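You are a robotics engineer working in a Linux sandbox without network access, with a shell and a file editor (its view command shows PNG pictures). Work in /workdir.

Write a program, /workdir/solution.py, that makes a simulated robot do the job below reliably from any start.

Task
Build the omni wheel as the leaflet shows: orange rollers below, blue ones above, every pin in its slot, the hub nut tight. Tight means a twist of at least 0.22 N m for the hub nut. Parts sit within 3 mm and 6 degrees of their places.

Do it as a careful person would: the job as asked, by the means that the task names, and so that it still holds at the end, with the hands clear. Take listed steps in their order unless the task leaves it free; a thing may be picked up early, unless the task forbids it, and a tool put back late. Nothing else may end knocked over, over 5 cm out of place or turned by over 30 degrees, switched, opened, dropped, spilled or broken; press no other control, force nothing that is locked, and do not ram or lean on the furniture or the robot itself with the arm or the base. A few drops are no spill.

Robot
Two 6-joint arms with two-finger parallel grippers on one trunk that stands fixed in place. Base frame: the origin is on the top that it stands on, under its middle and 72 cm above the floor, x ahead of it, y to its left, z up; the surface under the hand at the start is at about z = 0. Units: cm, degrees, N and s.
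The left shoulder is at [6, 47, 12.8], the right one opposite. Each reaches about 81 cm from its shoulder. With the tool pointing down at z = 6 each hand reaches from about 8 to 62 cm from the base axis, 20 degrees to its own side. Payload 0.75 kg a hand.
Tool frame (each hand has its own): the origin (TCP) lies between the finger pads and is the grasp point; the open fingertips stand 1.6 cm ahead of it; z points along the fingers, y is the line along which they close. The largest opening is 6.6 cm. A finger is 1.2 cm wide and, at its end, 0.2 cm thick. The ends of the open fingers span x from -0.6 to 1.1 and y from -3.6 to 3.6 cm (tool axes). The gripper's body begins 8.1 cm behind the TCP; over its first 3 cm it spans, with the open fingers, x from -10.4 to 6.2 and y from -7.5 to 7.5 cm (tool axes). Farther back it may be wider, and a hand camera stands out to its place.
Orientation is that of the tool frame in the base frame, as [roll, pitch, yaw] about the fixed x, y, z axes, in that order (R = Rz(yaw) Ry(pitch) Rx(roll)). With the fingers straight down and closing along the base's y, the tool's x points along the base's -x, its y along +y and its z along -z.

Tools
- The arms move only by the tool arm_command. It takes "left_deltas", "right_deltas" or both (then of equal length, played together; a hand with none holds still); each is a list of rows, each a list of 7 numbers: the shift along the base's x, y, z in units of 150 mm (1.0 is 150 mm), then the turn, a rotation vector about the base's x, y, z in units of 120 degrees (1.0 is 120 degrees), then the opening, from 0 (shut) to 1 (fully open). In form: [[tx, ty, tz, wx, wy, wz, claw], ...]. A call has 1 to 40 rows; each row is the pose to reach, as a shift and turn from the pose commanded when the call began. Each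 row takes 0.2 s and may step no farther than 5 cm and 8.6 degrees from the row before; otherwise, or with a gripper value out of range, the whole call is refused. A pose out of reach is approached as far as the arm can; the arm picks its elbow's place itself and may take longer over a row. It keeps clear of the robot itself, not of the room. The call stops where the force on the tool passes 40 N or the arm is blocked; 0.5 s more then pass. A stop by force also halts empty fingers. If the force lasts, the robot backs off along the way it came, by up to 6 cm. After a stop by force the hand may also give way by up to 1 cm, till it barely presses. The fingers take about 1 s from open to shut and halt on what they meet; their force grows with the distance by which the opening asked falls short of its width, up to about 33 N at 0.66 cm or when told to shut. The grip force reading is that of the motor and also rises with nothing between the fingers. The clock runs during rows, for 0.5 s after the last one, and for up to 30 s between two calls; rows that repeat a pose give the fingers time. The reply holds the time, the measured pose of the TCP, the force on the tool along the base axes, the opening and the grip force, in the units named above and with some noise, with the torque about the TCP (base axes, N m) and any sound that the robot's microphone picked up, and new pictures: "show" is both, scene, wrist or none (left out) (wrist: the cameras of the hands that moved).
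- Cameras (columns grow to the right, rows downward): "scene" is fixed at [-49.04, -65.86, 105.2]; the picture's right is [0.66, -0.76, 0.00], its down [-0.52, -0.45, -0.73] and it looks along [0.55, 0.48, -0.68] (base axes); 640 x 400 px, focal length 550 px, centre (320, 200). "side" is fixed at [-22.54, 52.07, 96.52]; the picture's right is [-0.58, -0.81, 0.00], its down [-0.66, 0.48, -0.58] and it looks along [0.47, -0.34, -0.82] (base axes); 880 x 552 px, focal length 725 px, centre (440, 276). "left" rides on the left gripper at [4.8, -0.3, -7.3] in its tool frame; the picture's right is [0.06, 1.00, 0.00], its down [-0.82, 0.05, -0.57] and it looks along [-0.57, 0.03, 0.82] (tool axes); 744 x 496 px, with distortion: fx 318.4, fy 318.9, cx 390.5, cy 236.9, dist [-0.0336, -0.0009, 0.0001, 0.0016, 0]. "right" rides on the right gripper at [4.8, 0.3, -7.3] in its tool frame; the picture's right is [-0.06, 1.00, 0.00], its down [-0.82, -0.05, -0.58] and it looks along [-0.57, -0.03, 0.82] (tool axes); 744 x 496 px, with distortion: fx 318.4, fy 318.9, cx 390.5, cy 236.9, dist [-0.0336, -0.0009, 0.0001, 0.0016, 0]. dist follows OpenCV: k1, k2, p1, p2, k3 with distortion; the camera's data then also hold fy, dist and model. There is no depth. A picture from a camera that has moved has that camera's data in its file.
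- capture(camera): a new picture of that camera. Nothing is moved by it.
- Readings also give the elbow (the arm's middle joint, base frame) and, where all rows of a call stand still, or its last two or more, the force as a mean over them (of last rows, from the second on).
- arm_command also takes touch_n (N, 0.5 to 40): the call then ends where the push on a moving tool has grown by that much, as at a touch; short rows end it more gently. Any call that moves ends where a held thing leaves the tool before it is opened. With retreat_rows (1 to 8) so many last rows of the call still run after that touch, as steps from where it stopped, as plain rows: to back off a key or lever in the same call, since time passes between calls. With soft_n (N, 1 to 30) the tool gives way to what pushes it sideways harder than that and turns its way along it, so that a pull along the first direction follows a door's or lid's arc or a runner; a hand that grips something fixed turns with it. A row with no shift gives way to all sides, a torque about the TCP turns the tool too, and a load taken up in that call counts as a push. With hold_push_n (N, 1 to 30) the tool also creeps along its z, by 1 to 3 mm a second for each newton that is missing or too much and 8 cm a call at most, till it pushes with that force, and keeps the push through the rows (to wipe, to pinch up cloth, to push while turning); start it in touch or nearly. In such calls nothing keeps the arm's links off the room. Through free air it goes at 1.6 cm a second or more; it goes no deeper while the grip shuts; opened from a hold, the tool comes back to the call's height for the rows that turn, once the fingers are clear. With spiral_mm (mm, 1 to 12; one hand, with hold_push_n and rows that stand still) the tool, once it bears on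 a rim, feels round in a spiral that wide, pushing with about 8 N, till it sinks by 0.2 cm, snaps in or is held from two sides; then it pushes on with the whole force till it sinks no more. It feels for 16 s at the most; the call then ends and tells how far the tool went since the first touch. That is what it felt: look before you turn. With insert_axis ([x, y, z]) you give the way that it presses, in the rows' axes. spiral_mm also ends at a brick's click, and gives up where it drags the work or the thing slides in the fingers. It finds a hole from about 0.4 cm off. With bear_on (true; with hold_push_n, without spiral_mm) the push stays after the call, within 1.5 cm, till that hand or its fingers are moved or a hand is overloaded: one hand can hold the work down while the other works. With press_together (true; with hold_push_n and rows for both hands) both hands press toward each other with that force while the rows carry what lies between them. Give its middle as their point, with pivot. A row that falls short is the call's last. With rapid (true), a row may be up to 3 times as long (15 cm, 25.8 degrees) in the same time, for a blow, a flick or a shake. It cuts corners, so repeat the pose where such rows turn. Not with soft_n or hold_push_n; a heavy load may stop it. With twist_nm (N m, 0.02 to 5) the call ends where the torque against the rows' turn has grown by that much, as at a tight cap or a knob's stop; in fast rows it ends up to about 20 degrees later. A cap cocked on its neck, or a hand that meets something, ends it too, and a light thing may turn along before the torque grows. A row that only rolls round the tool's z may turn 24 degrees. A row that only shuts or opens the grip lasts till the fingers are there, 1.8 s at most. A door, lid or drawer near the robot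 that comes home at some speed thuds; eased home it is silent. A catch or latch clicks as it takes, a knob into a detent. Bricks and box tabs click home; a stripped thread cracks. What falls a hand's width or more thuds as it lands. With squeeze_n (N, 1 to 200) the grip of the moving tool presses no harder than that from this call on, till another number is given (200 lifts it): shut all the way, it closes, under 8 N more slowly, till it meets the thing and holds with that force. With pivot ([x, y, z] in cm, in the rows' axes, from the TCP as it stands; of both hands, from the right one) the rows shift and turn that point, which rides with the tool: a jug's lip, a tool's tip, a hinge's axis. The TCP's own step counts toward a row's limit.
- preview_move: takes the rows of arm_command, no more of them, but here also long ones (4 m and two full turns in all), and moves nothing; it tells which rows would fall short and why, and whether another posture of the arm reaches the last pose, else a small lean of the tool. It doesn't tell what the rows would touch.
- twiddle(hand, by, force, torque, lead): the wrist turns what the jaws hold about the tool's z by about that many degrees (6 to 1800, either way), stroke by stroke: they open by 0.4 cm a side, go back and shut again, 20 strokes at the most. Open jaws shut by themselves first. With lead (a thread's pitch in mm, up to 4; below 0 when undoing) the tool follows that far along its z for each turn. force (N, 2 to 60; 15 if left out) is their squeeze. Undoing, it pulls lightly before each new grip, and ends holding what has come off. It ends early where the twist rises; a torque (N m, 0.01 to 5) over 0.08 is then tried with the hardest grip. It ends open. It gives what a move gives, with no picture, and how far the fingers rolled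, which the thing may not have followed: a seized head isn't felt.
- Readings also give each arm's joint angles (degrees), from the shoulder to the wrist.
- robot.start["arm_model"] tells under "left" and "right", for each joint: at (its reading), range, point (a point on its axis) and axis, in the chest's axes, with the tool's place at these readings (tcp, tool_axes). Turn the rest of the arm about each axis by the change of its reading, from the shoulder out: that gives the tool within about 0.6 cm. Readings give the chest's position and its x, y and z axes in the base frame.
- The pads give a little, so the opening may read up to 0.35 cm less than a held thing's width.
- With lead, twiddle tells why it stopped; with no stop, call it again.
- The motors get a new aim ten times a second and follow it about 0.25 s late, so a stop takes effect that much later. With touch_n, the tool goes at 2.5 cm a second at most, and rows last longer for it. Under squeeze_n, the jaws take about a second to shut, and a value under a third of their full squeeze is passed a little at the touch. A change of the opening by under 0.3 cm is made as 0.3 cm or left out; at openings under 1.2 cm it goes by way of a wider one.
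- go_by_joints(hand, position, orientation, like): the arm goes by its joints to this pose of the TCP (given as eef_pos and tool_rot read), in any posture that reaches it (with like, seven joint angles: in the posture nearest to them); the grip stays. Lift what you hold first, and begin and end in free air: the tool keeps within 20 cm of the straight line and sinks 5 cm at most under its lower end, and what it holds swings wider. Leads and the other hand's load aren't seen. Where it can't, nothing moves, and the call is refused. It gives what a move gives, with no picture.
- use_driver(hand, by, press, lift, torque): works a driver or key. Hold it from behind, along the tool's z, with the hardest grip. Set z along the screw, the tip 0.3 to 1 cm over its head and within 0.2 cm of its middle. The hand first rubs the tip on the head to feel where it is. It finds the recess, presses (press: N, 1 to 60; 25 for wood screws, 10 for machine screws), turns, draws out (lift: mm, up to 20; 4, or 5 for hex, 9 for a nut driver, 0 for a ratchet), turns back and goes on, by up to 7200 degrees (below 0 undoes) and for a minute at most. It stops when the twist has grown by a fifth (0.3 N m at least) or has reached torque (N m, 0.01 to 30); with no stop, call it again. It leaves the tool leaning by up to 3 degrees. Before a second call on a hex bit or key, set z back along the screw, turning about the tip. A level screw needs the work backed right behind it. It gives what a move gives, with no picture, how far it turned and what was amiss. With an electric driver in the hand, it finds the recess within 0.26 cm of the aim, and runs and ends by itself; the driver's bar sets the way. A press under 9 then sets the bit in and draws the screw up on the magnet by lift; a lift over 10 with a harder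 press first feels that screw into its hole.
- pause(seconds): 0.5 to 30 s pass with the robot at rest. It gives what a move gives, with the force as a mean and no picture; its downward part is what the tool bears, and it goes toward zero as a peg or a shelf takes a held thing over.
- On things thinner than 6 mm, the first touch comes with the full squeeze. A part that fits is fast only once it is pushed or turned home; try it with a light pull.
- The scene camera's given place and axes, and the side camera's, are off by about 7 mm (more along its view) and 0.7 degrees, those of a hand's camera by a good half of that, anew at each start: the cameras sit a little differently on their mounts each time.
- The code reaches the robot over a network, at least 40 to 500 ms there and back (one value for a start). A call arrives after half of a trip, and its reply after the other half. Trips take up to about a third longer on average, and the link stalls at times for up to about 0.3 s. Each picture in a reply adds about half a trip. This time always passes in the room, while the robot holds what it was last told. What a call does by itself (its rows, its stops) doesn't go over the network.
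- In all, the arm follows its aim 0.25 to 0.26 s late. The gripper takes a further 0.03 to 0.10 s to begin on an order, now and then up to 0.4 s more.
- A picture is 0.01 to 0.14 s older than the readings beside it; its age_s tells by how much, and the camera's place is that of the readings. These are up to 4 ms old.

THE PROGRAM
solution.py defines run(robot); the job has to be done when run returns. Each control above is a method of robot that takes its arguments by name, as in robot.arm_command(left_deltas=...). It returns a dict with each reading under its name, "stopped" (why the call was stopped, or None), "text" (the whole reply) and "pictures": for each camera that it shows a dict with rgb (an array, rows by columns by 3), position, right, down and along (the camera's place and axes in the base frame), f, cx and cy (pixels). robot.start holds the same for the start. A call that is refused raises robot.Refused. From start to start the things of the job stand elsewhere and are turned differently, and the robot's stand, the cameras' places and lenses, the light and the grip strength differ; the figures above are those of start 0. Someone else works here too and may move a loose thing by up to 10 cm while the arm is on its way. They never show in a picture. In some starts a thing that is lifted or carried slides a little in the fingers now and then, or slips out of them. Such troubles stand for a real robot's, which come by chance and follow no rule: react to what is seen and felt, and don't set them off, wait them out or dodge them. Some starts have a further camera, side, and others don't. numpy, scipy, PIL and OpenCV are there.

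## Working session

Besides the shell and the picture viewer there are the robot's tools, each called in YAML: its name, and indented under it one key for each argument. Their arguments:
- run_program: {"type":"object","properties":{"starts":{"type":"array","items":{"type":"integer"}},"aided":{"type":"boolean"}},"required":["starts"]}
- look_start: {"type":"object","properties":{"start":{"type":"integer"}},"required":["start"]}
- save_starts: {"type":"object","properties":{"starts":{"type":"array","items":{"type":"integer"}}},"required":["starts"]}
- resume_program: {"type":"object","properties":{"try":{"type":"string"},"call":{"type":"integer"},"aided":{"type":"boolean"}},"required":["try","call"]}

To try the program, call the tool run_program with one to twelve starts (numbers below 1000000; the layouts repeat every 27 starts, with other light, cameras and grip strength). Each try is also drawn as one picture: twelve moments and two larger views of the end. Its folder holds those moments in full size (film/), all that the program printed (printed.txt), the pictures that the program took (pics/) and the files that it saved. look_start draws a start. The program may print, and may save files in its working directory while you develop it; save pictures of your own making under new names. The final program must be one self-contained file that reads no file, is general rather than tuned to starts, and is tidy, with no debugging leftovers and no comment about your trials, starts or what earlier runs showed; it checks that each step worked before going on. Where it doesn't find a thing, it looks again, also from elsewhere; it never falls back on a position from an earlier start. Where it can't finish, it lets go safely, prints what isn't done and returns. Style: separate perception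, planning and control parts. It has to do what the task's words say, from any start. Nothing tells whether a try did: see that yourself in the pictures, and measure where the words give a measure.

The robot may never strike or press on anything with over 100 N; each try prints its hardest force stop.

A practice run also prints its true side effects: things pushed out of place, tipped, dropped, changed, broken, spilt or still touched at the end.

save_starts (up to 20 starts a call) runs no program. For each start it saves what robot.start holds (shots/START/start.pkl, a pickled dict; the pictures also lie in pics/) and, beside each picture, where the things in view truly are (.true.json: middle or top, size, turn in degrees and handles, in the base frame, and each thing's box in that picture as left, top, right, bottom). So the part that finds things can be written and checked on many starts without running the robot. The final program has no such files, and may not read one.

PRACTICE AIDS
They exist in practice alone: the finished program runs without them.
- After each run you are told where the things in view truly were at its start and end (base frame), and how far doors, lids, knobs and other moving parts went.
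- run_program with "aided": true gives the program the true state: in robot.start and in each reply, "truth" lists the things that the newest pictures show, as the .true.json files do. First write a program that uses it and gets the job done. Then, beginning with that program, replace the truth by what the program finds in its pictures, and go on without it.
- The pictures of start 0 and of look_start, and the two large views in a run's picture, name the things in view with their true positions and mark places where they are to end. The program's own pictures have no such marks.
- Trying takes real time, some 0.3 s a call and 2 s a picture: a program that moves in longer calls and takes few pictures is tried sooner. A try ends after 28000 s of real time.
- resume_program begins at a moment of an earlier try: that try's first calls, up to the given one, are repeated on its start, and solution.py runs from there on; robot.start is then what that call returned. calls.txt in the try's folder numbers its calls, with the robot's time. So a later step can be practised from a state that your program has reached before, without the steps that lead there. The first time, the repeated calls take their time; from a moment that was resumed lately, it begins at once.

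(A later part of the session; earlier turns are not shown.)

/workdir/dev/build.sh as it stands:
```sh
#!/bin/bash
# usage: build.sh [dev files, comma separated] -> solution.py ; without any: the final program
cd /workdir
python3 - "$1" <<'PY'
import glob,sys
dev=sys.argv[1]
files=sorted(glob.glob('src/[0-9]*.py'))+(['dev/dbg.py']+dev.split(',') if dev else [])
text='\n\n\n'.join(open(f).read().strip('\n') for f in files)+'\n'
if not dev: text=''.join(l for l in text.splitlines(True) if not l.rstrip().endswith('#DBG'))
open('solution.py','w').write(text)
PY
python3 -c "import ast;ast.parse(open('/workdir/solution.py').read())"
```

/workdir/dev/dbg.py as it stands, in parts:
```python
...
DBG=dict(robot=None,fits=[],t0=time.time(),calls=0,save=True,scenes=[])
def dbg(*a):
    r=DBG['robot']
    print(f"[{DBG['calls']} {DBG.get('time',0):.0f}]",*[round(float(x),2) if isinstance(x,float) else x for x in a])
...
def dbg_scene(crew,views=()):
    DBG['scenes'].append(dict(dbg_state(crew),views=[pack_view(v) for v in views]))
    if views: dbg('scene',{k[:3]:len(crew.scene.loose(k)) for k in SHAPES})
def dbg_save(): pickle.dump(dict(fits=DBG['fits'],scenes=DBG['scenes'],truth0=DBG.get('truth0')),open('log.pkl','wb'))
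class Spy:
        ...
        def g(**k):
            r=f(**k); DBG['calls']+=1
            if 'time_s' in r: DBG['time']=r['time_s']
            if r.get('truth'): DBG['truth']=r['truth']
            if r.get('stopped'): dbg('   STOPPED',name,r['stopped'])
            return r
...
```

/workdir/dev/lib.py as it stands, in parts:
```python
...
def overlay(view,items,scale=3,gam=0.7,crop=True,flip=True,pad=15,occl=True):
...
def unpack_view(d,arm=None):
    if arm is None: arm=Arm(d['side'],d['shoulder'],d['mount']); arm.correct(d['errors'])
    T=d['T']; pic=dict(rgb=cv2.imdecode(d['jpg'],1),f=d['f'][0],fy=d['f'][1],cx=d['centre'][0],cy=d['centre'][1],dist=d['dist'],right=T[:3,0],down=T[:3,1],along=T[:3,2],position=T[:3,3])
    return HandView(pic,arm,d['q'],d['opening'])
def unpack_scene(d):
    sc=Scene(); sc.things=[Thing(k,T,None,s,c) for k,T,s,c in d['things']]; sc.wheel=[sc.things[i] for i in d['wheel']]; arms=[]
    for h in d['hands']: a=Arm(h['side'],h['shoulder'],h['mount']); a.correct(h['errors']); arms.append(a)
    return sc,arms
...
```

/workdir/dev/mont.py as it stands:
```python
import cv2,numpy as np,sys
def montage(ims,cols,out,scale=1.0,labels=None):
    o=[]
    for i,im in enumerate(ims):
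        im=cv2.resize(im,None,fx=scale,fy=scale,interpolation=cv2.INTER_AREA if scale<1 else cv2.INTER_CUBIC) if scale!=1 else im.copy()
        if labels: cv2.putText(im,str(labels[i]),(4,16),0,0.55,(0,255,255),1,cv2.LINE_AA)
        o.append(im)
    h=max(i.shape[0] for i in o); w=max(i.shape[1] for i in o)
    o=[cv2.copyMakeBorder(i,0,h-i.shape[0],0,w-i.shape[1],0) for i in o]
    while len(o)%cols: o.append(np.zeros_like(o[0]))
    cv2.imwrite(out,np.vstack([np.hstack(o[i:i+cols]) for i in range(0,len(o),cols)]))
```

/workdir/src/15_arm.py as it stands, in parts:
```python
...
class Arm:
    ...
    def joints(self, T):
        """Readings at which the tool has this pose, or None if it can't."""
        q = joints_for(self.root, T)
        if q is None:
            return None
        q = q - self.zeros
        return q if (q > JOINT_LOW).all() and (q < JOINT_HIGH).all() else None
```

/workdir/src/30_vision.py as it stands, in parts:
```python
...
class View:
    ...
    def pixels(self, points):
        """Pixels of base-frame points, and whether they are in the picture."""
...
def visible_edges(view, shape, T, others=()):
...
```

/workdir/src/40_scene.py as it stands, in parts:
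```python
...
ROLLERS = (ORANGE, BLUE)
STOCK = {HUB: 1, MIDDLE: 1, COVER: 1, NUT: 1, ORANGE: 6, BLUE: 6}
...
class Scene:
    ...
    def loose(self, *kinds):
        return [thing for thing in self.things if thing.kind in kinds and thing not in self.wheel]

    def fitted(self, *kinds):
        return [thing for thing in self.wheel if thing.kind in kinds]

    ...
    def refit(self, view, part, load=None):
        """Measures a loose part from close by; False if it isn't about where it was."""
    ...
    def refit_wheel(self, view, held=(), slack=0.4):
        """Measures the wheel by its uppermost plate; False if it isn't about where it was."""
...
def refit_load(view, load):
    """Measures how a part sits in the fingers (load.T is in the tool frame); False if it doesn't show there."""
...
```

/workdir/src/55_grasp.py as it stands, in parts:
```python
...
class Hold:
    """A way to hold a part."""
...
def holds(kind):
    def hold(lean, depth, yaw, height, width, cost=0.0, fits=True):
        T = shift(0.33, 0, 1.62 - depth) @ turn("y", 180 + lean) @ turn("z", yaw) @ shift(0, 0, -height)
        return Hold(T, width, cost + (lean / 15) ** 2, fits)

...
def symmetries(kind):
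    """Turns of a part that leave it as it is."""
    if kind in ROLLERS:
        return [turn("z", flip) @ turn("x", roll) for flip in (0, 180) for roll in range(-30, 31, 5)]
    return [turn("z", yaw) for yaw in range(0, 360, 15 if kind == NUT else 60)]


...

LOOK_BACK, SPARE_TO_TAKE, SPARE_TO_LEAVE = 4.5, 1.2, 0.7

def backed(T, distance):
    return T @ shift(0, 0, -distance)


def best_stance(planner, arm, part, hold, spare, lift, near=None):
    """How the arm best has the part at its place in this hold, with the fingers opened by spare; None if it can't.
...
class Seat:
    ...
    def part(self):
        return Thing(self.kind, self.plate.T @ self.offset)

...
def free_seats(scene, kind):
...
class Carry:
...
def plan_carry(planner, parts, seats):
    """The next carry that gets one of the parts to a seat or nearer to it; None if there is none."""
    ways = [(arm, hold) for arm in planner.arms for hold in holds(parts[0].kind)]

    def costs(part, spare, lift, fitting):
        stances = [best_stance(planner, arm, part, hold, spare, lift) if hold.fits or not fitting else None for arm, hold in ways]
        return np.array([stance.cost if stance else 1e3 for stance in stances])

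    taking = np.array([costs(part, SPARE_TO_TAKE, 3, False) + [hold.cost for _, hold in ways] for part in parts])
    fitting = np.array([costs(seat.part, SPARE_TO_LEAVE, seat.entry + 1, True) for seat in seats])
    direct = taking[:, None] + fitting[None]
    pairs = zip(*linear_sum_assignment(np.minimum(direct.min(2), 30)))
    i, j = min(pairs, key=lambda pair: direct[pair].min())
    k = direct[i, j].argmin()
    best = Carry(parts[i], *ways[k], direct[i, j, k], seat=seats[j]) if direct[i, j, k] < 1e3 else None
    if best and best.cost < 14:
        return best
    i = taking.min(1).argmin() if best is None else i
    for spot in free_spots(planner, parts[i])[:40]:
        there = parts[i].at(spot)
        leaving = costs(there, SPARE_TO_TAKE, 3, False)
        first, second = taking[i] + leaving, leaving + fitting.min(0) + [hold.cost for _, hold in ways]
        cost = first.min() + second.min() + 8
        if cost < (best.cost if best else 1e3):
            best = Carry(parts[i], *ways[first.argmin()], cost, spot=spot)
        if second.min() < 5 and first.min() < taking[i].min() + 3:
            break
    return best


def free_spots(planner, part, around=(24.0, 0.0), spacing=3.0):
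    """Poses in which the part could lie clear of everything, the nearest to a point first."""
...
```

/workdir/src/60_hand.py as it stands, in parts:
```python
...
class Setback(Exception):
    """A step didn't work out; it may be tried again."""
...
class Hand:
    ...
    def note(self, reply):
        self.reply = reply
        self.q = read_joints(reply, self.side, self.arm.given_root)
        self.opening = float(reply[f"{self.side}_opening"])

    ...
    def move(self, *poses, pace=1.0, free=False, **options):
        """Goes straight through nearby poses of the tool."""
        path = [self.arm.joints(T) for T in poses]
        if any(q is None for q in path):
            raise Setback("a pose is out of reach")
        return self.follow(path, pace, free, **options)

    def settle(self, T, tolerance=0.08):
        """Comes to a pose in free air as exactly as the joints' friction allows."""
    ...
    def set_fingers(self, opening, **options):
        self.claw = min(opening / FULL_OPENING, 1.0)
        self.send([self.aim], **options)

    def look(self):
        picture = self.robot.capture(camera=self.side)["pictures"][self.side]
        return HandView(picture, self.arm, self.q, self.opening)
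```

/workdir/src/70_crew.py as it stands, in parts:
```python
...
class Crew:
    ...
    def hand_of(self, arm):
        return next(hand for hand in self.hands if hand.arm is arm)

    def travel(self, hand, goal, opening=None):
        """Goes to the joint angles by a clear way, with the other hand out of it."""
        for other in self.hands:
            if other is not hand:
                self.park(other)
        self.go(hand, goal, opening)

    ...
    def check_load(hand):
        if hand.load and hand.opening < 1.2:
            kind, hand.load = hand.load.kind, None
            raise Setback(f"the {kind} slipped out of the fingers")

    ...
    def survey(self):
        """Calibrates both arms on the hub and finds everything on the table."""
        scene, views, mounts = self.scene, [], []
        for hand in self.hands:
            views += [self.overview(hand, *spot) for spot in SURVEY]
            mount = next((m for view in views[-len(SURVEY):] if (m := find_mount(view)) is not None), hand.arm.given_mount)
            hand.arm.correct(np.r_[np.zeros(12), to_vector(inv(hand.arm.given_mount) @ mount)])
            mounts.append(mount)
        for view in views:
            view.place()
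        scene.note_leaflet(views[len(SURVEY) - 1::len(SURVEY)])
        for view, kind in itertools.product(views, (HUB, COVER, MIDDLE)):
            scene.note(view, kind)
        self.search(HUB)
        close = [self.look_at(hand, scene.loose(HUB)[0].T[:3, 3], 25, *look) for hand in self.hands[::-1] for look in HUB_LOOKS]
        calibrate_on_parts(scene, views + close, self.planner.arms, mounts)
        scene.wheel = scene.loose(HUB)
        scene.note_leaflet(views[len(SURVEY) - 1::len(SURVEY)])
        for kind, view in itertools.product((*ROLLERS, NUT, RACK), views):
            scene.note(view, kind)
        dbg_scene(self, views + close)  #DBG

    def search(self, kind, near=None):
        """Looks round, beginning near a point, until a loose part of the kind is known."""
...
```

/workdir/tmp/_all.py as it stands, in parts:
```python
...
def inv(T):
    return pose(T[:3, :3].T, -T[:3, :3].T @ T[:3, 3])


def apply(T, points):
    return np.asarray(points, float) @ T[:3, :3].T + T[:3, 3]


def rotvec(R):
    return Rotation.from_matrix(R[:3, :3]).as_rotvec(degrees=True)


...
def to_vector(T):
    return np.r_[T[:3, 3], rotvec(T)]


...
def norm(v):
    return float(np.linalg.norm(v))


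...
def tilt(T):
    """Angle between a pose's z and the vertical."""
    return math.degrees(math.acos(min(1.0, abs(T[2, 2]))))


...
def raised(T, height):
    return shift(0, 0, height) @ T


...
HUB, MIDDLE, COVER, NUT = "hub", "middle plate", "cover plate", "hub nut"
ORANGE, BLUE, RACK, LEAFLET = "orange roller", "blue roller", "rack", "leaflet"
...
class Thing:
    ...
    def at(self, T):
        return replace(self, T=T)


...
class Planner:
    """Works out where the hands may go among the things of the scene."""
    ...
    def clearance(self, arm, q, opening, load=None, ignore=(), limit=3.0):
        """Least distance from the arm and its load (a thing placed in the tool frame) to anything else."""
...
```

```bash
cd /workdir && python3 - <<'EOF'
p='/workdir/src/70_crew.py'
s=open(p).read()
s=s.replace('''        for kind, view in itertools.product((*ROLLERS, NUT, RACK), views):
            scene.note(view, kind)
''','''        for kind, view in itertools.product((*ROLLERS, NUT), views + close):
            scene.note(view, kind)
        for view in views:
            scene.note(view, RACK)
''')
s+='''
    # ---- taking and putting down ----

    def take(self, hand, part, hold):
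        """Looks at a part from close by, grips it and lifts it."""
        def stance(near=None):
            found = best_stance(self.planner, hand.arm, part, hold, SPARE_TO_TAKE, LIFT, near)
            if found is None:
                raise Setback(f"the {part.kind} can't be taken as planned")
            return found.T

        T = stance()
        for _ in range(4):
            self.travel(hand, hand.arm.joints(backed(T, LOOK_BACK)), hold.width + SPARE_TO_TAKE)
            if not self.scene.refit(hand.look(), part):
                self.scene.things.remove(part)
                raise Setback(f"the {part.kind} isn't where it was", part)
            before, T = T, stance(T)
            if norm(T[:3, 3] - before[:3, 3]) < 1.2 and norm(rotvec(inv(before) @ T)) < 12:
                break
        hand.settle(backed(T, 2.2), 0.15)
        hand.move(T, pace=0.7)
        dbg('  at grip', to_vector(inv(T) @ hand.T), 'tilt', tilt(T))  #DBG
        if norm(hand.T[:3, 3] - T[:3, 3]) < 0.45:
            hand.set_fingers(0)
        dbg('  gripped', hand.opening, hand.reply[hand.side + '_grasp_force'], to_vector(inv(T) @ hand.T))  #DBG
        if not -0.45 < hand.opening - hold.width < 0.2:
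            self.let_go(hand, hold.width + SPARE_TO_TAKE)
            raise Setback(f"the fingers didn't get hold of the {part.kind}")
        self.scene.things.remove(part)
        hand.load = part.at(inv(hand.T) @ T @ hold.T)
        hand.move(raised(T, LIFT / 2), raised(T, LIFT), pace=1.5)
        self.check_load(hand)

    def let_go(self, hand, opening):
        """Opens the fingers and backs off along them; returns the part that they held, as it lies now."""
        T, load = hand.T, hand.load
        hand.set_fingers(opening)
        hand.load = None
        hand.move(*[backed(T, d) for d in (1.5, 3, LOOK_BACK) if hand.arm.joints(backed(T, d)) is not None], pace=1.5)
        if load:
            self.scene.things.append(load.at(T @ load.T))
            return self.scene.things[-1]

    def put_down(self, hand, spots):
        """Lays the load on the table, on the first of the spots that the hand can get to."""
        refit_load(hand.look(), hand.load)
        for spot in spots:
            stance = best_stance(self.planner, hand.arm, hand.load.at(spot), held(hand), SPARE_TO_TAKE, LIFT)
            if stance and stance.cost < 12:
                self.travel(hand, hand.arm.joints(raised(stance.T, LIFT)))
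                hand.move(raised(stance.T, 1), raised(stance.T, -0.05), pace=0.7)
                self.let_go(hand, hand.opening + SPARE_TO_TAKE)
                return
        raise Setback("there is no room to put a part down")


def held(hand):
    return Hold(hand.load.T, hand.opening + 0.1, 0.0, True)
'''
open(p,'w').write(s)
p='/workdir/src/55_grasp.py'
s=open(p).read()
s=s.replace("LOOK_BACK, SPARE_TO_TAKE, SPARE_TO_LEAVE = 4.5, 1.2, 0.7","LOOK_BACK, LIFT, SPARE_TO_TAKE, SPARE_TO_LEAVE = 4.5, 3.5, 1.2, 0.7")
s=s.replace("costs(part, SPARE_TO_TAKE, 3, False)","costs(part, SPARE_TO_TAKE, LIFT, False)").replace("costs(there, SPARE_TO_TAKE, 3, False)","costs(there, SPARE_TO_TAKE, LIFT, False)")
open(p,'w').write(s)
EOF
cat > src/80_build.py <<'EOF'
# ============================================================================
# Control, part 3: building the wheel
# ============================================================================

class Builder(Crew):
    def add(self, kind):
        """Fetches and fits parts of a kind till the wheel has them all."""
        setbacks, near = 0, None
        while len(self.scene.fitted(kind)) < STOCK[kind]:
            try:
                self.search(kind, near)
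                carry = plan_carry(self.planner, self.scene.loose(kind), free_seats(self.scene, kind))
                if carry is None:
                    raise Setback(f"no hand can take the {kind}")
                dbg('CARRY', kind, carry.part.T[:3, 3], carry.arm.side, 'lean', tilt(carry.hold.T), 'cost', carry.cost, 'seat' if carry.seat else carry.spot[:3, 3], carry.seat and carry.seat.part.T[:3, 3])  #DBG
                dbg_scene(self)  #DBG
                hand = self.hand_of(carry.arm)
                self.take(hand, carry.part, carry.hold)
                if carry.seat is None:
                    self.put_down(hand, [carry.spot, *free_spots(self.planner, carry.part, carry.spot[:2, 3])])
                else:
                    self.seat_roller(hand, carry.seat)
            except Setback as setback:
                dbg('SETBACK', setback.args[0])  #DBG
                setbacks += 1
                if setbacks > 3:
                    raise
                for hand in self.hands:
                    if hand.load:
                        self.put_down(hand, free_spots(self.planner, hand.load, hand.T[:2, 3]))

    def measure(self, hand):
        """Measures the load and the wheel in one picture."""
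        view = hand.look()
        if not refit_load(view, hand.load):
            raise Setback(f"the {hand.load.kind} doesn't show in the fingers")
        if not self.scene.refit_wheel(view, [hand.load.at(view.tool @ hand.load.T)]):
            raise Setback("the wheel isn't where it was")

    def stance_at(self, hand, seat, near=None):
        stance = best_stance(self.planner, hand.arm, seat.part, held(hand), SPARE_TO_LEAVE, seat.entry + 1, near)
        if stance is None:
            raise Setback(f"the {seat.kind} can't be fitted as it is held")
        return stance.T

    def seat_roller(self, hand, seat):
        T = self.stance_at(hand, seat)
        self.travel(hand, hand.arm.joints(raised(T, seat.entry + 1)))
        self.measure(hand)
        for _ in range(4):
            T = self.stance_at(hand, seat, T)
            hand.settle(raised(T, seat.entry))
            self.measure(hand)
            error = seat.error(hand.T @ hand.load.T)
            dbg('  hover error', error, 'tilt', tilt(T))  #DBG
            if norm(error[:2]) > 0.13 or norm(error[3:]) > 2.5:
                continue
            T = self.stance_at(hand, seat, T)
            hand.move(raised(T, -0.15), pace=0.5)
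            self.measure(hand)
            error = seat.error(hand.T @ hand.load.T)
            dbg('  down error', error)  #DBG
            if error[2] < 0.22 and norm(error[:2]) < 0.3 and norm(error[3:]) < 7:
                roller = self.let_go(hand, hand.opening + 0.1 + SPARE_TO_LEAVE)
                view = hand.look()
                self.scene.refit_wheel(view)
                self.scene.refit(view, roller)
                dbg('  RESULT', seat.error(roller.T))  #DBG
                roller.T = seat.part.T
                self.scene.wheel.append(roller)
                return
            hand.move(raised(hand.T, seat.entry))
        raise Setback("the roller doesn't go into its slots")
EOF
cat > dev/x_roll.py <<'EOF'
def run(robot):
    robot=Spy(robot)
    try:
        crew=Builder(robot); crew.survey(); crew.add(ORANGE); dbg_scene(crew)
        dbg('real',time.time()-DBG['t0'])
    finally: dbg_save()
EOF
cat > dev/t21.py <<'EOF'
from lib import *
for run in ('010_start0','010_start12'):
    sc,arms=unpack_scene(load(run)['scenes'][0]); P=Planner(arms,sc)
    for kind in (ORANGE,MIDDLE,BLUE,COVER,NUT):
        while sc.loose(kind):
            t0=time.time(); c=plan_carry(P,sc.loose(kind),free_seats(sc,kind))
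            if c is None: print('NONE',kind); break
            print(kind,c.part.T[:3,3],c.arm.side,'lean',round(tilt(c.hold.T)),c.hold.fits,'cost',round(c.cost,1),'seat' if c.seat else c.spot[:3,3],round(time.time()-t0,1))
            if c.seat: c.part.T=c.seat.part.T; sc.wheel.append(c.part)
            else: c.part.T=c.spot
EOF
cd dev; python3 t21.py
```

```text
orange roller [14.51  8.45  1.18] right lean 0 True cost 2.5 seat 3.8
orange roller [19.89 20.32  1.31] left lean 0 True cost 2.7 seat 2.9
orange roller [47.66 13.81  1.12] left lean 0 True cost 3.2 seat 2.4
orange roller [46.04 26.64  1.15] left lean 10 True cost 4.1 seat 1.4
orange roller [47.49  3.99  1.13] left lean 10 True cost 6.6 seat 1.1
orange roller [ 5.64 31.9   1.24] left lean 19 True cost 12.2 seat 0.6
middle plate [40.49 53.21 -0.01] left lean 0 True cost 0.2 seat 0.1
blue roller [26.64 18.83  1.39] left lean 0 True cost 2.9 seat 3.4
blue roller [18.26 -9.26  1.3 ] left lean 0 True cost 3.3 seat 3.0
blue roller [ 35.92 -23.5    1.07] right lean 0 True cost 3.4 seat 2.8
blue roller [14.61  1.03  1.14] left lean 0 True cost 4.2 seat 2.1
blue roller [44.75 -2.65  1.04] right lean 10 True cost 6.1 seat 2.1
blue roller [38.02 -5.66  1.14] right lean 0 True cost 7.5 seat 1.2
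cover plate [ 22.6  -36.23  -0.02] right lean 19 True cost 5.7 seat 0.1
orange roller [12.47 21.26  1.24] left lean 0 True cost 2.5 seat 3.5
orange roller [45.96 10.53  1.11] left lean 0 True cost 2.9 seat 2.1
orange roller [25.29  8.21  1.37] right lean 10 True cost 3.3 seat 1.5
orange roller [46.   33.43  1.26] left lean 10 True cost 3.5 seat 1.2
orange roller [31.15  7.94  1.26] right lean 10 True cost 7.5 seat 0.9
orange roller [17.24 13.24  1.31] right lean 0 True cost 7.5 seat 0.5
middle plate [36.34 45.24 -0.03] left lean 19 True cost 5.9 seat 0.1
blue roller [16.3  -3.46  1.16] left lean 0 True cost 2.7 seat 2.7
blue roller [ 49.44 -30.25   1.14] right lean 0 True cost 2.9 seat 2.7
blue roller [16.32  6.94  1.09] right lean 0 True cost 3.5 seat 1.8
blue roller [ 40.77 -39.68   1.5 ] right lean 10 True cost 3.5 seat 1.5
blue roller [ 46.32 -22.14   1.02] right lean 0 True cost 4.0 seat 1.0
blue roller [26.64  0.99  1.27] left lean 19 True cost 8.7 seat 0.3
cover plate [ 28.62 -43.88  -0.01] right lean 10 True cost 1.4 seat 0.1
NONE hub nut
```

```bash
cd /workdir/dev; cat > t22.py <<'EOF'
from lib import *
sc,arms=unpack_scene(load('010_start12')['scenes'][0]); P=Planner(arms,sc)
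for kind in (MIDDLE,COVER):
    p=sc.loose(kind)[0]; p.T=free_seats(sc,kind)[0].part.T; sc.wheel.append(p)
nut=sc.loose(NUT)[0]; seat=free_seats(sc,NUT)[0]
print(nut.T[:3,3],seat.part.T[:3,3])
for h in holds(NUT):
    print(best_stance(P,arms[1],nut,h,1.2,3.5) is not None, best_stance(P,arms[1],seat.part,h,.7,2.9) is not None)
h=holds(NUT)[0]
for S in symmetries(NUT)[::3]:
    T=seat.part.T@S@inv(h.T); q=arms[1].joints(T)
    print(q, q is not None and P.clearance(arms[1],q,4.6))
st=pickle.load(open('/workdir/shots/0/start.pkl','rb')); print(st['arm_model']['right']['range'])
EOF
python3 t22.py; cd ..; dev/build.sh dev/x_roll.py
```

```text
[ 53.89 -22.91  -0.42] [40.63 -3.35  6.55]
False True
False True
False True
False True
False True
False True
False True
[49.67 46.48 44.44  0.65 92.44 52.35] 0.40000000000000613
[49.89 46.95 43.56  0.64 92.85  7.57] 0.39999999999999103
[ 50.14  46.76  43.91   0.64  92.68 -37.17] 0.39999999999999103
[ 50.28  46.04  45.26   0.64  92.06 -82.04] 0.399999999999999
[  50.23   45.23   46.76    0.64   91.36 -127.09] 0.3999999999999919
None False
[ 49.75  44.97  47.25   0.65  91.14 142.43] 0.39999999999998836
[49.61 45.66 45.97  0.65 91.73 97.3 ] 0.39999999999999725
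[[-175.0, 175.0], [-104.0, 70.0], [0.0, 0.0], [2.0, 178.0], [-175.0, 175.0], [-105.0, 126.0], [-175.0, 175.0]]
```

run_program:
  starts: [0,12]
  aided: true

```text
start 0: the program crashed; ended at 233 s after 89 calls; force stops 0; side effects: omni orange2 is still touched; picture: runs/011_start0/film.png
truly, at the start (base frame, cm): wheel hub middle [30.4, 8.0, 4.0], turned -170.0 degrees; middle plate middle [40.2, 53.3, 2.2], turned -69.0 degrees; cover plate middle [22.5, -36.1, 1.1], turned -20.0 degrees; roller middle [47.4, 4.0, 1.1], turned 135.0 degrees; roller middle [19.7, 20.3, 1.1], turned -154.0 degrees; roller middle [14.3, 8.4, 1.1], turned 82.0 degrees; roller middle [47.5, 14.0, 1.1], turned 16.0 degrees; roller middle [45.9, 26.7, 1.1], turned 135.0 degrees; roller middle [5.4, 31.8, 1.1], turned -58.0 degrees; roller middle [44.6, -2.6, 1.1], turned 38.0 degrees; roller middle [26.5, 18.9, 1.3], turned -10.0 degrees; roller middle [37.7, -5.9, 1.7], turned -95.0 degrees; roller middle [18.1, -9.5, 1.1], turned 6.0 degrees; roller middle [14.5, 0.9, 1.1], turned -55.0 degrees; roller middle [35.9, -23.5, 1.1], turned 162.0 degrees; hub nut middle [12.4, -16.0, 0.8], turned 50.0 degrees
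truly, at the end (base frame, cm): wheel hub middle [33.7, 7.2, 4.0], turned -169.0 degrees; middle plate middle [40.2, 53.3, 2.2], turned -69.0 degrees; cover plate middle [22.5, -36.1, 1.1], turned -20.0 degrees; roller middle [47.4, 4.0, 1.1], turned 135.0 degrees; roller middle [18.6, 6.1, 1.2], turned 93.0 degrees; roller middle [33.9, 2.5, 3.9], turned 38.0 degrees; roller middle [47.5, 14.0, 1.1], turned 16.0 degrees; roller middle [45.9, 26.7, 1.1], turned 135.0 degrees; roller middle [5.4, 31.8, 1.1], turned -58.0 degrees; roller middle [44.6, -2.6, 1.1], turned 38.0 degrees; roller middle [26.5, 18.9, 1.3], turned -10.0 degrees; roller middle [37.7, -5.9, 1.7], turned -95.0 degrees; roller middle [18.1, -9.5, 1.1], turned 6.0 degrees; roller middle [14.5, 0.9, 1.1], turned -55.0 degrees; roller middle [35.9, -23.5, 1.1], turned 162.0 degrees; hub nut middle [12.4, -16.0, 0.8], turned 50.0 degrees
2.23 seat [36.25  1.2   1.43]
[65 183]   go left 1 True [26.12 46.88 21.99] miss [ 0.12 -0.12 -0.01] None
[66 188]   go right 1 True [16.85  6.2   7.14] miss [-0.09  0.03 -0.09] None
[67 188]    #17 refit orange sup 0.68 n 161 moved [ -2.19   0.02  -0.34  -1.32   0.21 169.79]
[68 190]   go right 1 True [17.11  8.44  7.15] miss [ 0.07 -0.01  0.29] None
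[69 190]    #18 refit orange sup 0.64 n 154 moved [-0.    0.04  0.13 -0.   -1.5  -0.41]
[71 195]   at grip [ 0.05  0.05  0.33  0.08  0.38 -0.07] tilt 0.26
[72 196]   gripped 2.15 33.2 [ 0.05  0.02  0.33  0.18  0.38 -0.09]
[74 202]   go right 3 True [36.35  1.28  4.63] miss [-0.16 -0.05 -0.09] None
[75 202]    #19 load orange sup 0.62 n 129 moved [-0.01  0.03  0.01  0.    4.28 -0.68]
[75 202]    #20 wheel hub sup 0.12 n 351 moved [-0.2  -0.21  0.07  0.93 -0.2  -1.86]
[75 202] SETBACK the wheel isn't where it was
[76 202]    #21 load orange sup 0.65 n 127 moved [-0.02  0.01  0.07  0.01  4.    0.3 ]
[77 207]   go right 3 True [17.11  6.08  5.35] miss [ 0.09 -0.15  0.06] None
[80 213] CARRY orange roller [17.07  6.11  1.61] right lean 0.0 cost 2.24 seat [36.25  1.2   1.43]
[81 218]   go right 1 True [17.13  6.49  7.46] miss [0.08 0.08 0.33] None
[82 218]    #22 refit orange sup 0.66 n 157 moved [ 0.25 -0.02 -0.17  0.   -0.32  0.07]
[85 226]   at grip [-0.17  0.13  0.07 -0.08 -0.33 -0.17] tilt 0.75
[86 227]   gripped 2.15 33.2 [-0.02  0.09  0.06  0.04  0.07 -0.22]
[88 233]   go right 3 True [36.68  1.32  5.12] miss [0.04 0.04 0.14] None
[89 233]    #23 load orange sup 0.59 n 126 moved [-0.15  0.11  0.12 -0.01  8.27  0.34]
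[89 233]    #24 wheel hub sup 0.10 n 334 moved [-0.04 -0.24  0.11  0.05  0.58 -1.32]
[89 233] SETBACK the wheel isn't where it was
Traceback (most recent call last):
  File "solution.py", line 1571, in run
    crew=Builder(robot); crew.survey(); crew.add(ORANGE); dbg_scene(crew)
                                        ~~~~~~~~^^^^^^^^
  File "solution.py", line 1481, in add
    self.seat_roller(hand, carry.seat)
    ~~~~~~~~~~~~~~~~^^^^^^^^^^^^^^^^^^
  File "solution.py", line 1508, in seat_roller
    self.measure(hand)
    ~~~~~~~~~~~~^^^^^^
  File "solution.py", line 1497, in measure
    raise Setback("the wheel isn't where it was")
<run_path>.Setback: the wheel isn't where it was

start 12: the program crashed; ended at 334 s after 154 calls; force stops 0; side effects: omni orange5 is still touched; picture: runs/011_start12/film.png
truly, at the start (base frame, cm): wheel hub middle [40.6, -4.1, 4.0], turned -5.0 degrees; middle plate middle [37.3, 44.4, 2.2], turned 97.0 degrees; cover plate middle [27.5, -44.3, 1.1], turned 4.0 degrees; roller middle [25.5, 7.9, 1.3], turned -113.0 degrees; roller middle [12.9, 21.1, 1.1], turned 53.0 degrees; roller middle [46.3, 9.6, 1.1], turned -110.0 degrees; roller middle [46.8, 32.4, 1.1], turned -59.0 degrees; roller middle [31.3, 7.4, 1.3], turned 112.0 degrees; roller middle [17.5, 13.3, 1.1], turned 162.0 degrees; roller middle [16.2, -3.5, 1.1], turned 113.0 degrees; roller middle [48.6, -31.2, 1.1], turned 50.0 degrees; roller middle [39.9, -40.6, 1.1], turned 39.0 degrees; roller middle [16.5, 6.8, 1.1], turned -125.0 degrees; roller middle [26.6, 0.4, 1.3], turned -106.0 degrees; roller middle [45.7, -23.3, 1.1], turned -74.0 degrees; hub nut middle [53.1, -24.0, 0.8], turned -39.0 degrees
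truly, at the end (base frame, cm): wheel hub middle [40.7, -4.2, 4.0], turned 0.0 degrees; middle plate middle [37.3, 44.4, 2.2], turned 97.0 degrees; cover plate middle [27.5, -44.3, 1.1], turned 4.0 degrees; roller middle [25.5, 7.9, 1.3], turned -113.0 degrees; roller middle [25.9, -6.1, 1.3], turned 89.0 degrees; roller middle [46.3, 9.6, 1.1], turned -110.0 degrees; roller middle [46.8, 32.4, 1.1], turned -59.0 degrees; roller middle [31.3, 7.4, 1.3], turned 112.0 degrees; roller middle [35.6, -4.4, 2.6], turned 89.0 degrees; roller middle [16.2, -3.5, 1.1], turned 113.0 degrees; roller middle [48.6, -31.2, 1.1], turned 50.0 degrees; roller middle [39.9, -40.6, 1.1], turned 39.0 degrees; roller middle [16.5, 6.8, 1.1], turned -125.0 degrees; roller middle [26.6, 0.4, 1.3], turned -106.0 degrees; roller middle [45.7, -23.3, 1.1], turned -74.0 degrees; hub nut middle [53.1, -24.0, 0.8], turned -39.0 degrees
lots
[133 288]    #55 load orange sup 0.63 n 126 moved [ 0.   -0.   -0.   -0.   -0.11 -0.15]
[134 293]   go right 2 True [25.86 -5.42  5.76] miss [-0.15 -0.04  0.03] None
[137 300] CARRY orange roller [17.23 13.5   1.26] left lean 0.0 cost 2.24 seat [35.63 -3.43  1.45]
[138 306]   go right 1 True [ 26.27 -46.95  22.07] miss [0.27 0.05 0.07] None
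[139 310]   go left 1 True [17.74 13.51  6.83] miss [0.18 0.1  0.05] None
[140 310]    #56 refit orange sup 0.62 n 157 moved [ -0.09  -0.03   0.05  -8.84   0.   178.73]
[142 315]   at grip [ 0.09 -0.08 -0.07  0.19 -0.11  0.11] tilt 5.59
[143 316]   gripped 2.18 22.2 [ 0.07 -0.08 -0.05  0.25 -0.13  0.05]
[145 322]   go left 2 True [35.07 -3.59  5.16] miss [-0.22  0.1   0.09] None
[146 322]    #57 load orange sup 0.65 n 133 moved [-0.09 -0.11  0.21  0.    6.82 -0.92]
[146 322]    #58 wheel hub sup 0.70 n 335 moved [-0.01  0.   -0.06  0.23 -0.06 -0.03]
[149 327]    #59 load orange sup 0.58 n 130 moved [-0.02  0.03  0.04  0.    0.27  0.96]
[149 327]    #60 wheel hub sup 0.71 n 325 moved [-0.04 -0.01 -0.03  0.02  0.19  0.09]
[149 327]   hover error [0.04 0.02 1.8  0.   0.34 0.87] tilt 8.48
[151 329]    #61 load orange sup 0.61 n 138 moved [-0.05 -0.02  0.16 -0.   -0.04 -0.17]
[151 329]    #62 wheel hub sup 0.74 n 302 moved [ 0.03 -0.04  0.    0.03  0.08 -0.01]
[151 329]   down error [-0.05 -0.01  1.14  0.   -0.55 -0.12]
[154 333]    #63 load orange sup 0.61 n 138 moved [ 0.    0.   -0.02 -0.    0.27 -0.3 ]
[154 333]    #64 wheel hub sup 0.72 n 307 moved [ 0.01 -0.01  0.04  0.04 -0.1   0.05]
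[154 333]   hover error [ 0.   -0.01  1.52  0.    0.23 -0.39] tilt 9.59
[154 333] SETBACK the orange roller can't be fitted as it is held
Traceback (most recent call last):
  File "solution.py", line 1571, in run
    crew=Builder(robot); crew.survey(); crew.add(ORANGE); dbg_scene(crew)
                                        ~~~~~~~~^^^^^^^^
  File "solution.py", line 1481, in add
    self.seat_roller(hand, carry.seat)
    ~~~~~~~~~~~~~~~~^^^^^^^^^^^^^^^^^^
  File "solution.py", line 1517, in seat_roller
    T = self.stance_at(hand, seat, T)
  File "solution.py", line 1502, in stance_at
    raise Setback(f"the {seat.kind} can't be fitted as it is held")
<run_path>.Setback: the orange roller can't be fitted as it is held
```

```bash
cd /workdir; sed -n '20,100p' runs/011_start12/printed.txt | cut -c1-130; echo; sed -n '20,50p' runs/011_start0/printed.txt | cut -c1-130
```

```text
[31 80] CARRY orange roller [12.47 21.1   1.26] left lean 0.0 cost 2.6 seat [38.35  1.24  1.44]
[33 115]   go left 1 True [12.4  20.8   6.87] miss [ 0.13 -0.03  0.08] None
[34 115]    #0 refit orange sup 0.60 n 155 moved [ 0.07  0.    0.05 -0.03  8.57 -0.51]
[36 120]   at grip [-0.14  0.17 -0.05 -0.08  0.08 -0.02] tilt 8.52
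[37 121]   gripped 2.18 22.1 [-0.16  0.14 -0.05 -0.02 -0.03  0.13]
[39 129]   go left 2 True [38.62  1.84  5.  ] miss [ 0.01  0.01 -0.04] None
[40 129]    #1 load orange sup 0.59 n 130 moved [-0.07  0.12  0.16  0.01  9.71  0.22]
[40 129]    #2 wheel hub sup 0.76 n 327 moved [ 0.    0.01 -0.07  0.03  0.13 -0.05]
[43 134]    #3 load orange sup 0.57 n 132 moved [-0.01  0.01  0.   -0.   -1.18 -0.11]
[43 134]    #4 wheel hub sup 0.74 n 334 moved [-0.01  0.02 -0.04  0.16 -0.    0.07]
[43 134]   hover error [ 0.02 -0.09  1.85  0.    1.06  0.07] tilt 13.81
[45 137]    #5 load orange sup 0.62 n 135 moved [-0.06 -0.01  0.21 -0.    1.55  0.82]
[45 137]    #6 wheel hub sup 0.74 n 319 moved [ 0.03 -0.07 -0.02  0.03 -0.01 -0.31]
[45 137]   down error [ 0.11  0.04  1.25  0.   -1.47  1.02]
[48 141]    #7 load orange sup 0.64 n 136 moved [-0.02 -0.    0.04 -0.    1.44  0.01]
[48 141]    #8 wheel hub sup 0.75 n 317 moved [-0.01  0.05 -0.01  0.08  0.11 -0.06]
[48 141]   hover error [ 0.08 -0.01  1.48  0.   -1.52  0.03] tilt 11.26
[50 143]    #9 load orange sup 0.61 n 139 moved [-0.   -0.    0.02 -0.   -1.92  0.04]
[50 143]    #10 wheel hub sup 0.74 n 317 moved [ 0.07 -0.08  0.02 -0.04  0.04  0.37]
[50 143]   down error [ 0.09  0.01  1.12  0.    2.23 -0.29]
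[53 147]    #11 load orange sup 0.61 n 142 moved [ 0.02  0.   -0.04  0.   -1.15  0.06]
[53 147]    #12 wheel hub sup 0.74 n 317 moved [ 0.03  0.    0.02 -0.06 -0.06  0.  ]
[53 147]   hover error [ 0.   -0.08  1.59  0.    1.2   0.19] tilt 10.68
[55 150]    #13 load orange sup 0.60 n 140 moved [-0.02  0.    0.05 -0.    0.98 -0.02]
[55 150]    #14 wheel hub sup 0.74 n 308 moved [ 0.01 -0.03 -0.01  0.04 -0.05  0.13]
[55 150]   down error [ 0.1   0.02  1.17  0.   -0.57 -0.19]
[59 156]    #15 load orange sup 0.61 n 142 moved [ 0.02 -0.   -0.03 -0.   -1.23 -0.01]
[59 156]    #16 wheel hub sup 0.73 n 312 moved [ 0.06 -0.02  0.03  0.    0.01  0.03]
[59 156]   hover error [ 0.01 -0.13  1.38  0.    1.11  0.15] tilt 10.65
[59 156] SETBACK the roller doesn't go into its slots
[60 156]    #17 load orange sup 0.61 n 142 moved [ 0.    0.   -0.01 -0.   -0.29  0.02]
[61 161]   go left 2 True [23.2  -6.64  5.36] miss [ 0.2  -0.13 -0.01] None
[64 168] CARRY orange roller [23.12 -6.02  1.79] right lean 0.0 cost 2.92 seat [37.97 -7.81  1.34]
[65 175]   go left 1 True [26.18 46.94 22.1 ] miss [ 0.18 -0.06  0.1 ] None
[66 178]   go right 1 True [23.15 -5.83  7.38] miss [ 0.01 -0.17  0.07] None
[67 178]    #18 refit orange sup 0.75 n 155 moved [  0.56   0.02   0.02   0.64  -0.19 179.28]
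[70 186]   at grip [-0.05  0.07  0.06  0.03  0.01 -0.11] tilt 0.03
[71 187]   gripped 2.18 22.6 [-0.03  0.04  0.07  0.03  0.04 -0.08]
[73 192]   go right 2 True [37.53 -7.64  4.73] miss [-0.03  0.15 -0.14] None
[74 192]    #19 load orange sup 0.68 n 128 moved [-0.08  0.06 -0.02 -0.    7.35 -0.52]
[74 192]    #20 wheel hub sup 0.80 n 383 moved [-0.18 -0.1   0.03 -0.47 -0.22  2.19]
[77 197]    #21 load orange sup 0.69 n 128 moved [-0.01 -0.    0.02 -0.    0.34 -0.24]
[77 197]    #22 wheel hub sup 0.81 n 400 moved [ 0.03  0.    0.02 -0.01 -0.   -0.01]
[77 197]   hover error [ 0.01  0.01  1.55  0.   -0.2  -0.3 ] tilt 12.23
[79 199]    #23 load orange sup 0.63 n 129 moved [ 0.01  0.01  0.02 -0.   -1.28  0.46]
[79 199]    #24 wheel hub sup 0.80 n 393 moved [-0.03 -0.   -0.01 -0.04  0.03  0.04]
[79 199]   down error [0.04 0.15 1.32 0.   1.12 0.53]
[83 206]    #25 load orange sup 0.68 n 130 moved [-0.01 -0.    0.02 -0.    0.16  0.07]
[83 206]    #26 wheel hub sup 0.81 n 398 moved [ 0.04  0.03  0.01  0.05 -0.11  0.06]
[83 206]   hover error [0.02 0.   1.48 0.   0.   0.14] tilt 11.69
[85 208]    #27 load orange sup 0.65 n 131 moved [-0.    0.    0.01  0.   -0.41  0.05]
[85 208]    #28 wheel hub sup 0.82 n 389 moved [-0.02 -0.01 -0.   -0.01  0.07  0.04]
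[85 208]   down error [ 0.12  0.08  1.3   0.    0.19 -0.23]
[88 212]    #29 load orange sup 0.67 n 130 moved [ 0.   -0.    0.    0.   -0.25  0.11]
[88 212]    #30 wheel hub sup 0.79 n 398 moved [0.01 0.03 0.02 0.07 0.02 0.02]
[88 212]   hover error [ 0.02 -0.03  1.64  0.    0.1   0.13] tilt 11.61
[90 214]    #31 load orange sup 0.63 n 131 moved [-0.    0.    0.01 -0.    0.27  0.  ]
[90 214]    #32 wheel hub sup 0.80 n 389 moved [ 0.01 -0.   -0.   -0.06  0.05 -0.14]
[90 214]   down error [ 0.01  0.19  1.37  0.   -0.2  -0.02]
[94 221]    #33 load orange sup 0.65 n 130 moved [ 0.01 -0.   -0.02  0.   -0.7  -0.01]
[94 221]    #34 wheel hub sup 0.79 n 396 moved [ 0.03  0.01 -0.02 -0.02 -0.08 -0.03]
[94 221]   hover error [-0.01 -0.01  1.6   0.    0.91  0.08] tilt 11.64
[96 223]    #35 load orange sup 0.65 n 131 moved [-0.    0.    0.03  0.   -0.41 -0.03]
[96 223]    #36 wheel hub sup 0.79 n 386 moved [-0.04  0.11  0.02  0.01  0.2   0.88]
[96 223]   down error [ 0.08 -0.    1.26  0.    0.18 -1.23]
[97 225] SETBACK the roller doesn't go into its slots
[98 225]    #37 load orange sup 0.66 n 132 moved [ 0.03 -0.01 -0.06 -0.   -2.03  0.09]
[99 229]   go right 2 True [26.02 -5.73  5.79] miss [ 0.   -0.1   0.19] None
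[102 235] CARRY orange roller [25.95 -5.97  1.85] right lean 0.0 cost 2.43 seat [38.04 -7.88  1.44]
[103 241]   go right 1 True [25.99 -5.73  7.46] miss [ 0.08 -0.05  0.09] None
[104 241]    #38 refit orange sup 0.65 n 162 moved [ 0.2  -0.    0.07  0.46  3.24 -0.1 ]
[107 248]   at grip [-0.05  0.1   0.04 -0.14 -0.08  0.15] tilt 2.84
[108 249]   gripped 2.18 22.2 [-0.02  0.06  0.06 -0.06 -0.1   0.05]
[110 256]   go right 2 True [38.28 -8.11  5.08] miss [0.03 0.11 0.11] None
[111 256]    #39 load orange sup 0.63 n 134 moved [ 0.07  0.08 -0.34  0.   -1.03 -0.37]
[111 256]    #40 wheel hub sup 0.75 n 376 moved [ 0.02  0.09 -0.02  0.04  0.03  0.2 ]
[114 261]    #41 load orange sup 0.60 n 134 moved [ 0.01  0.01 -0.01  0.   -0.39  0.36]
[114 261]    #42 wheel hub sup 0.74 n 374 moved [ 0.04 -0.02  0.   -0.03 -0.09 -0.05]
[114 261]   hover error [ 0.02 -0.03  1.57  0.   -0.41 -0.02] tilt 9.96
[116 263]    #43 load orange sup 0.56 n 123 moved [ 0.02 -0.   -0.11 -0.01 -9.3   0.31]
[116 263]    #44 wheel hub sup 0.71 n 356 moved [ 0.02  0.01  0.02 -0.04 -0.02 -0.1 ]

[31 79] CARRY orange roller [12.9   7.92  1.56] right lean 0.0 cost 2.15 seat [36.15  1.25  1.44]
[32 113]   go left 1 True [26.04 46.93 21.99] miss [ 0.04 -0.07 -0.01] None
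[33 118]   go right 1 True [12.91  8.13  7.36] miss [-0.05 -0.11  0.28] None
[34 118]    #0 refit orange sup 0.01 n 156 moved [ 0.19 -0.37  0.07  0.   -0.5  -2.09]
[34 118] SETBACK the orange roller isn't where it was
[34 118] CARRY orange roller [18.67 19.31  1.57] left lean 0.0 cost 2.5 seat [28.09  5.07  1.43]
[35 128]   go right 1 True [ 26.02 -47.    21.94] miss [ 0.02  0.   -0.06] None
[36 131]   go left 1 True [18.97 19.41  7.14] miss [ 0.   -0.02  0.05] None
[37 131]    #1 refit orange sup 0.65 n 155 moved [-0.01  0.06  0.01  0.    0.28 -0.17]
[39 136]   at grip [ 0.03  0.03 -0.06  0.03  0.15 -0.1 ] tilt 0.21
[40 137]   gripped 2.15 33.2 [ 0.02  0.   -0.08  0.04  0.08 -0.02]
[42 143]   go left 2 True [27.74  4.85  5.22] miss [-0.09  0.11  0.12] None
[43 143]    #2 load orange sup 0.66 n 129 moved [-0.05 -0.01  0.02  0.01  6.17 -0.57]
[43 143]    #3 wheel hub sup 0.75 n 346 moved [ 0.    0.   -0.01  0.06  0.03  0.06]
[47 151]    #4 load orange sup 0.66 n 126 moved [-0.02 -0.    0.06  0.    2.35 -0.06]
[47 151]    #5 wheel hub sup 0.72 n 370 moved [ 0.03 -0.03 -0.01 -0.05 -0.01 -0.02]
[47 151]   hover error [-0.07 -0.03  1.6   0.    2.55  0.25] tilt 11.64
[49 153]    #6 load orange sup 0.69 n 126 moved [-0.01  0.    0.03 -0.    0.27  0.1 ]
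[49 153]    #7 wheel hub sup 0.72 n 362 moved [ 0.01  0.01  0.03  0.02 -0.02 -0.03]
[49 153]   hover error [0.02 0.05 1.56 0.   0.37 0.32] tilt 13.06
[51 155]    #8 load orange sup 0.66 n 126 moved [-0.01  0.    0.04 -0.   -0.14  0.05]
[51 155]    #9 wheel hub sup 0.74 n 354 moved [ 0.01 -0.02 -0.04  0.05  0.    0.07]
[51 155]   down error [ 0.1   0.08  1.34  0.   -1.16  0.36]
[54 159]    #10 load orange sup 0.66 n 126 moved [ 0.01 -0.   -0.02 -0.   -0.96 -0.12]
[54 159]    #11 wheel hub sup 0.73 n 362 moved [ 0.01 -0.02  0.03 -0.04  0.01  0.02]
[54 159]   hover error [-0.02  0.03  1.69  0.   -1.07 -0.33] tilt 13.09
[56 161]    #12 load orange sup 0.59 n 124 moved [-0.02  0.    0.1  -0.    3.45  0.02]
[56 161]    #13 wheel hub sup 0.72 n 354 moved [-0.02 -0.01 -0.04  0.07 -0.01  0.16]
[56 161]   down error [0.05 0.   1.38 0.   2.28 0.76]
[59 166]    #14 load orange sup 0.64 n 126 moved [ 0.02  0.   -0.07 -0.   -2.49  0.24]
[59 166]    #15 wheel hub sup 0.75 n 373 moved [ 0.03 -0.01  0.03  0.   -0.01  0.09]
```

```bash
cd /workdir/dev; cat > t23.py <<'EOF'
from lib import *
L=load('011_start12'); ims=[]
for i in (21,23):
    f=L['fits'][i]; g=L['fits'][i+1]; v=unpack_view(f['view'])
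    th=[Thing(f['kind'],f['T']),Thing(g['kind'],g['T'])]
    raw=overlay(v,[],2,crop=False); ov=overlay(v,th,2,crop=False)
    ims+=[raw[480:,300:1200],ov[480:,300:1200]]
montage(ims,2,'/workdir/tmp/a.png')
EOF
python3 t23.py
```

```text
(no output)
```

View /workdir/tmp/a.png

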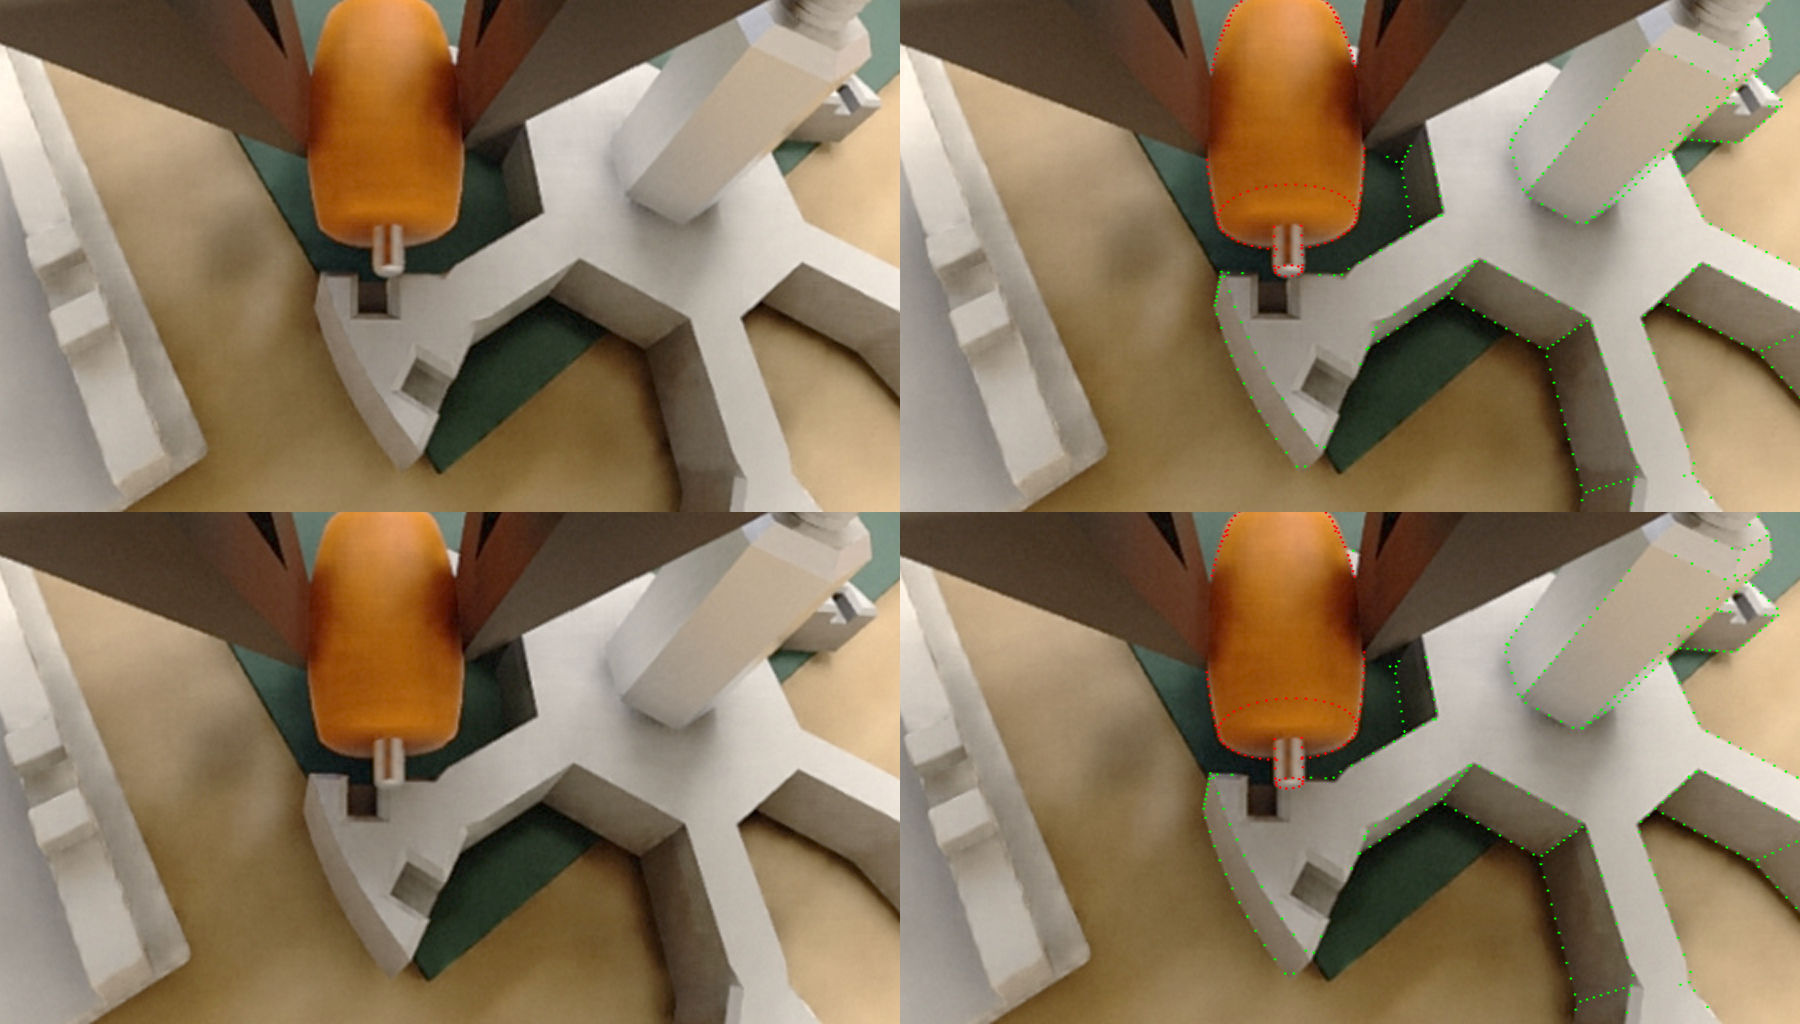

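```bash
cd /workdir/dev; cat > t23.py <<'EOF'
from lib import *
L=load('011_start12'); ims=[]
for i in (21,18,38):
    f=L['fits'][i]; v=unpack_view(f['view'])
    th=[Thing(f['kind'],f['T'])]
    sc=4 if i==21 else 6
    ov=overlay(v,th,sc,crop=True,pad=12)
    p,_=visible_edges(v,th[0].shape,th[0].T); uv=(v.pixels(apply(th[0].T,p))[0]+.5)*sc-.5
    lo=np.maximum(uv.min(0)-12*sc,0).astype(int); hi=(uv.max(0)+12*sc).astype(int)
    raw=overlay(v,[],sc,crop=False,flip=False,gam=1)[lo[1]:hi[1],lo[0]:hi[0]][::-1,::-1]
    ims+=[np.ascontiguousarray(raw),ov]
montage(ims[::2]+ims[1::2],3,'/workdir/tmp/a.png')
EOF
python3 t23.py
```

```text
(no output)
```

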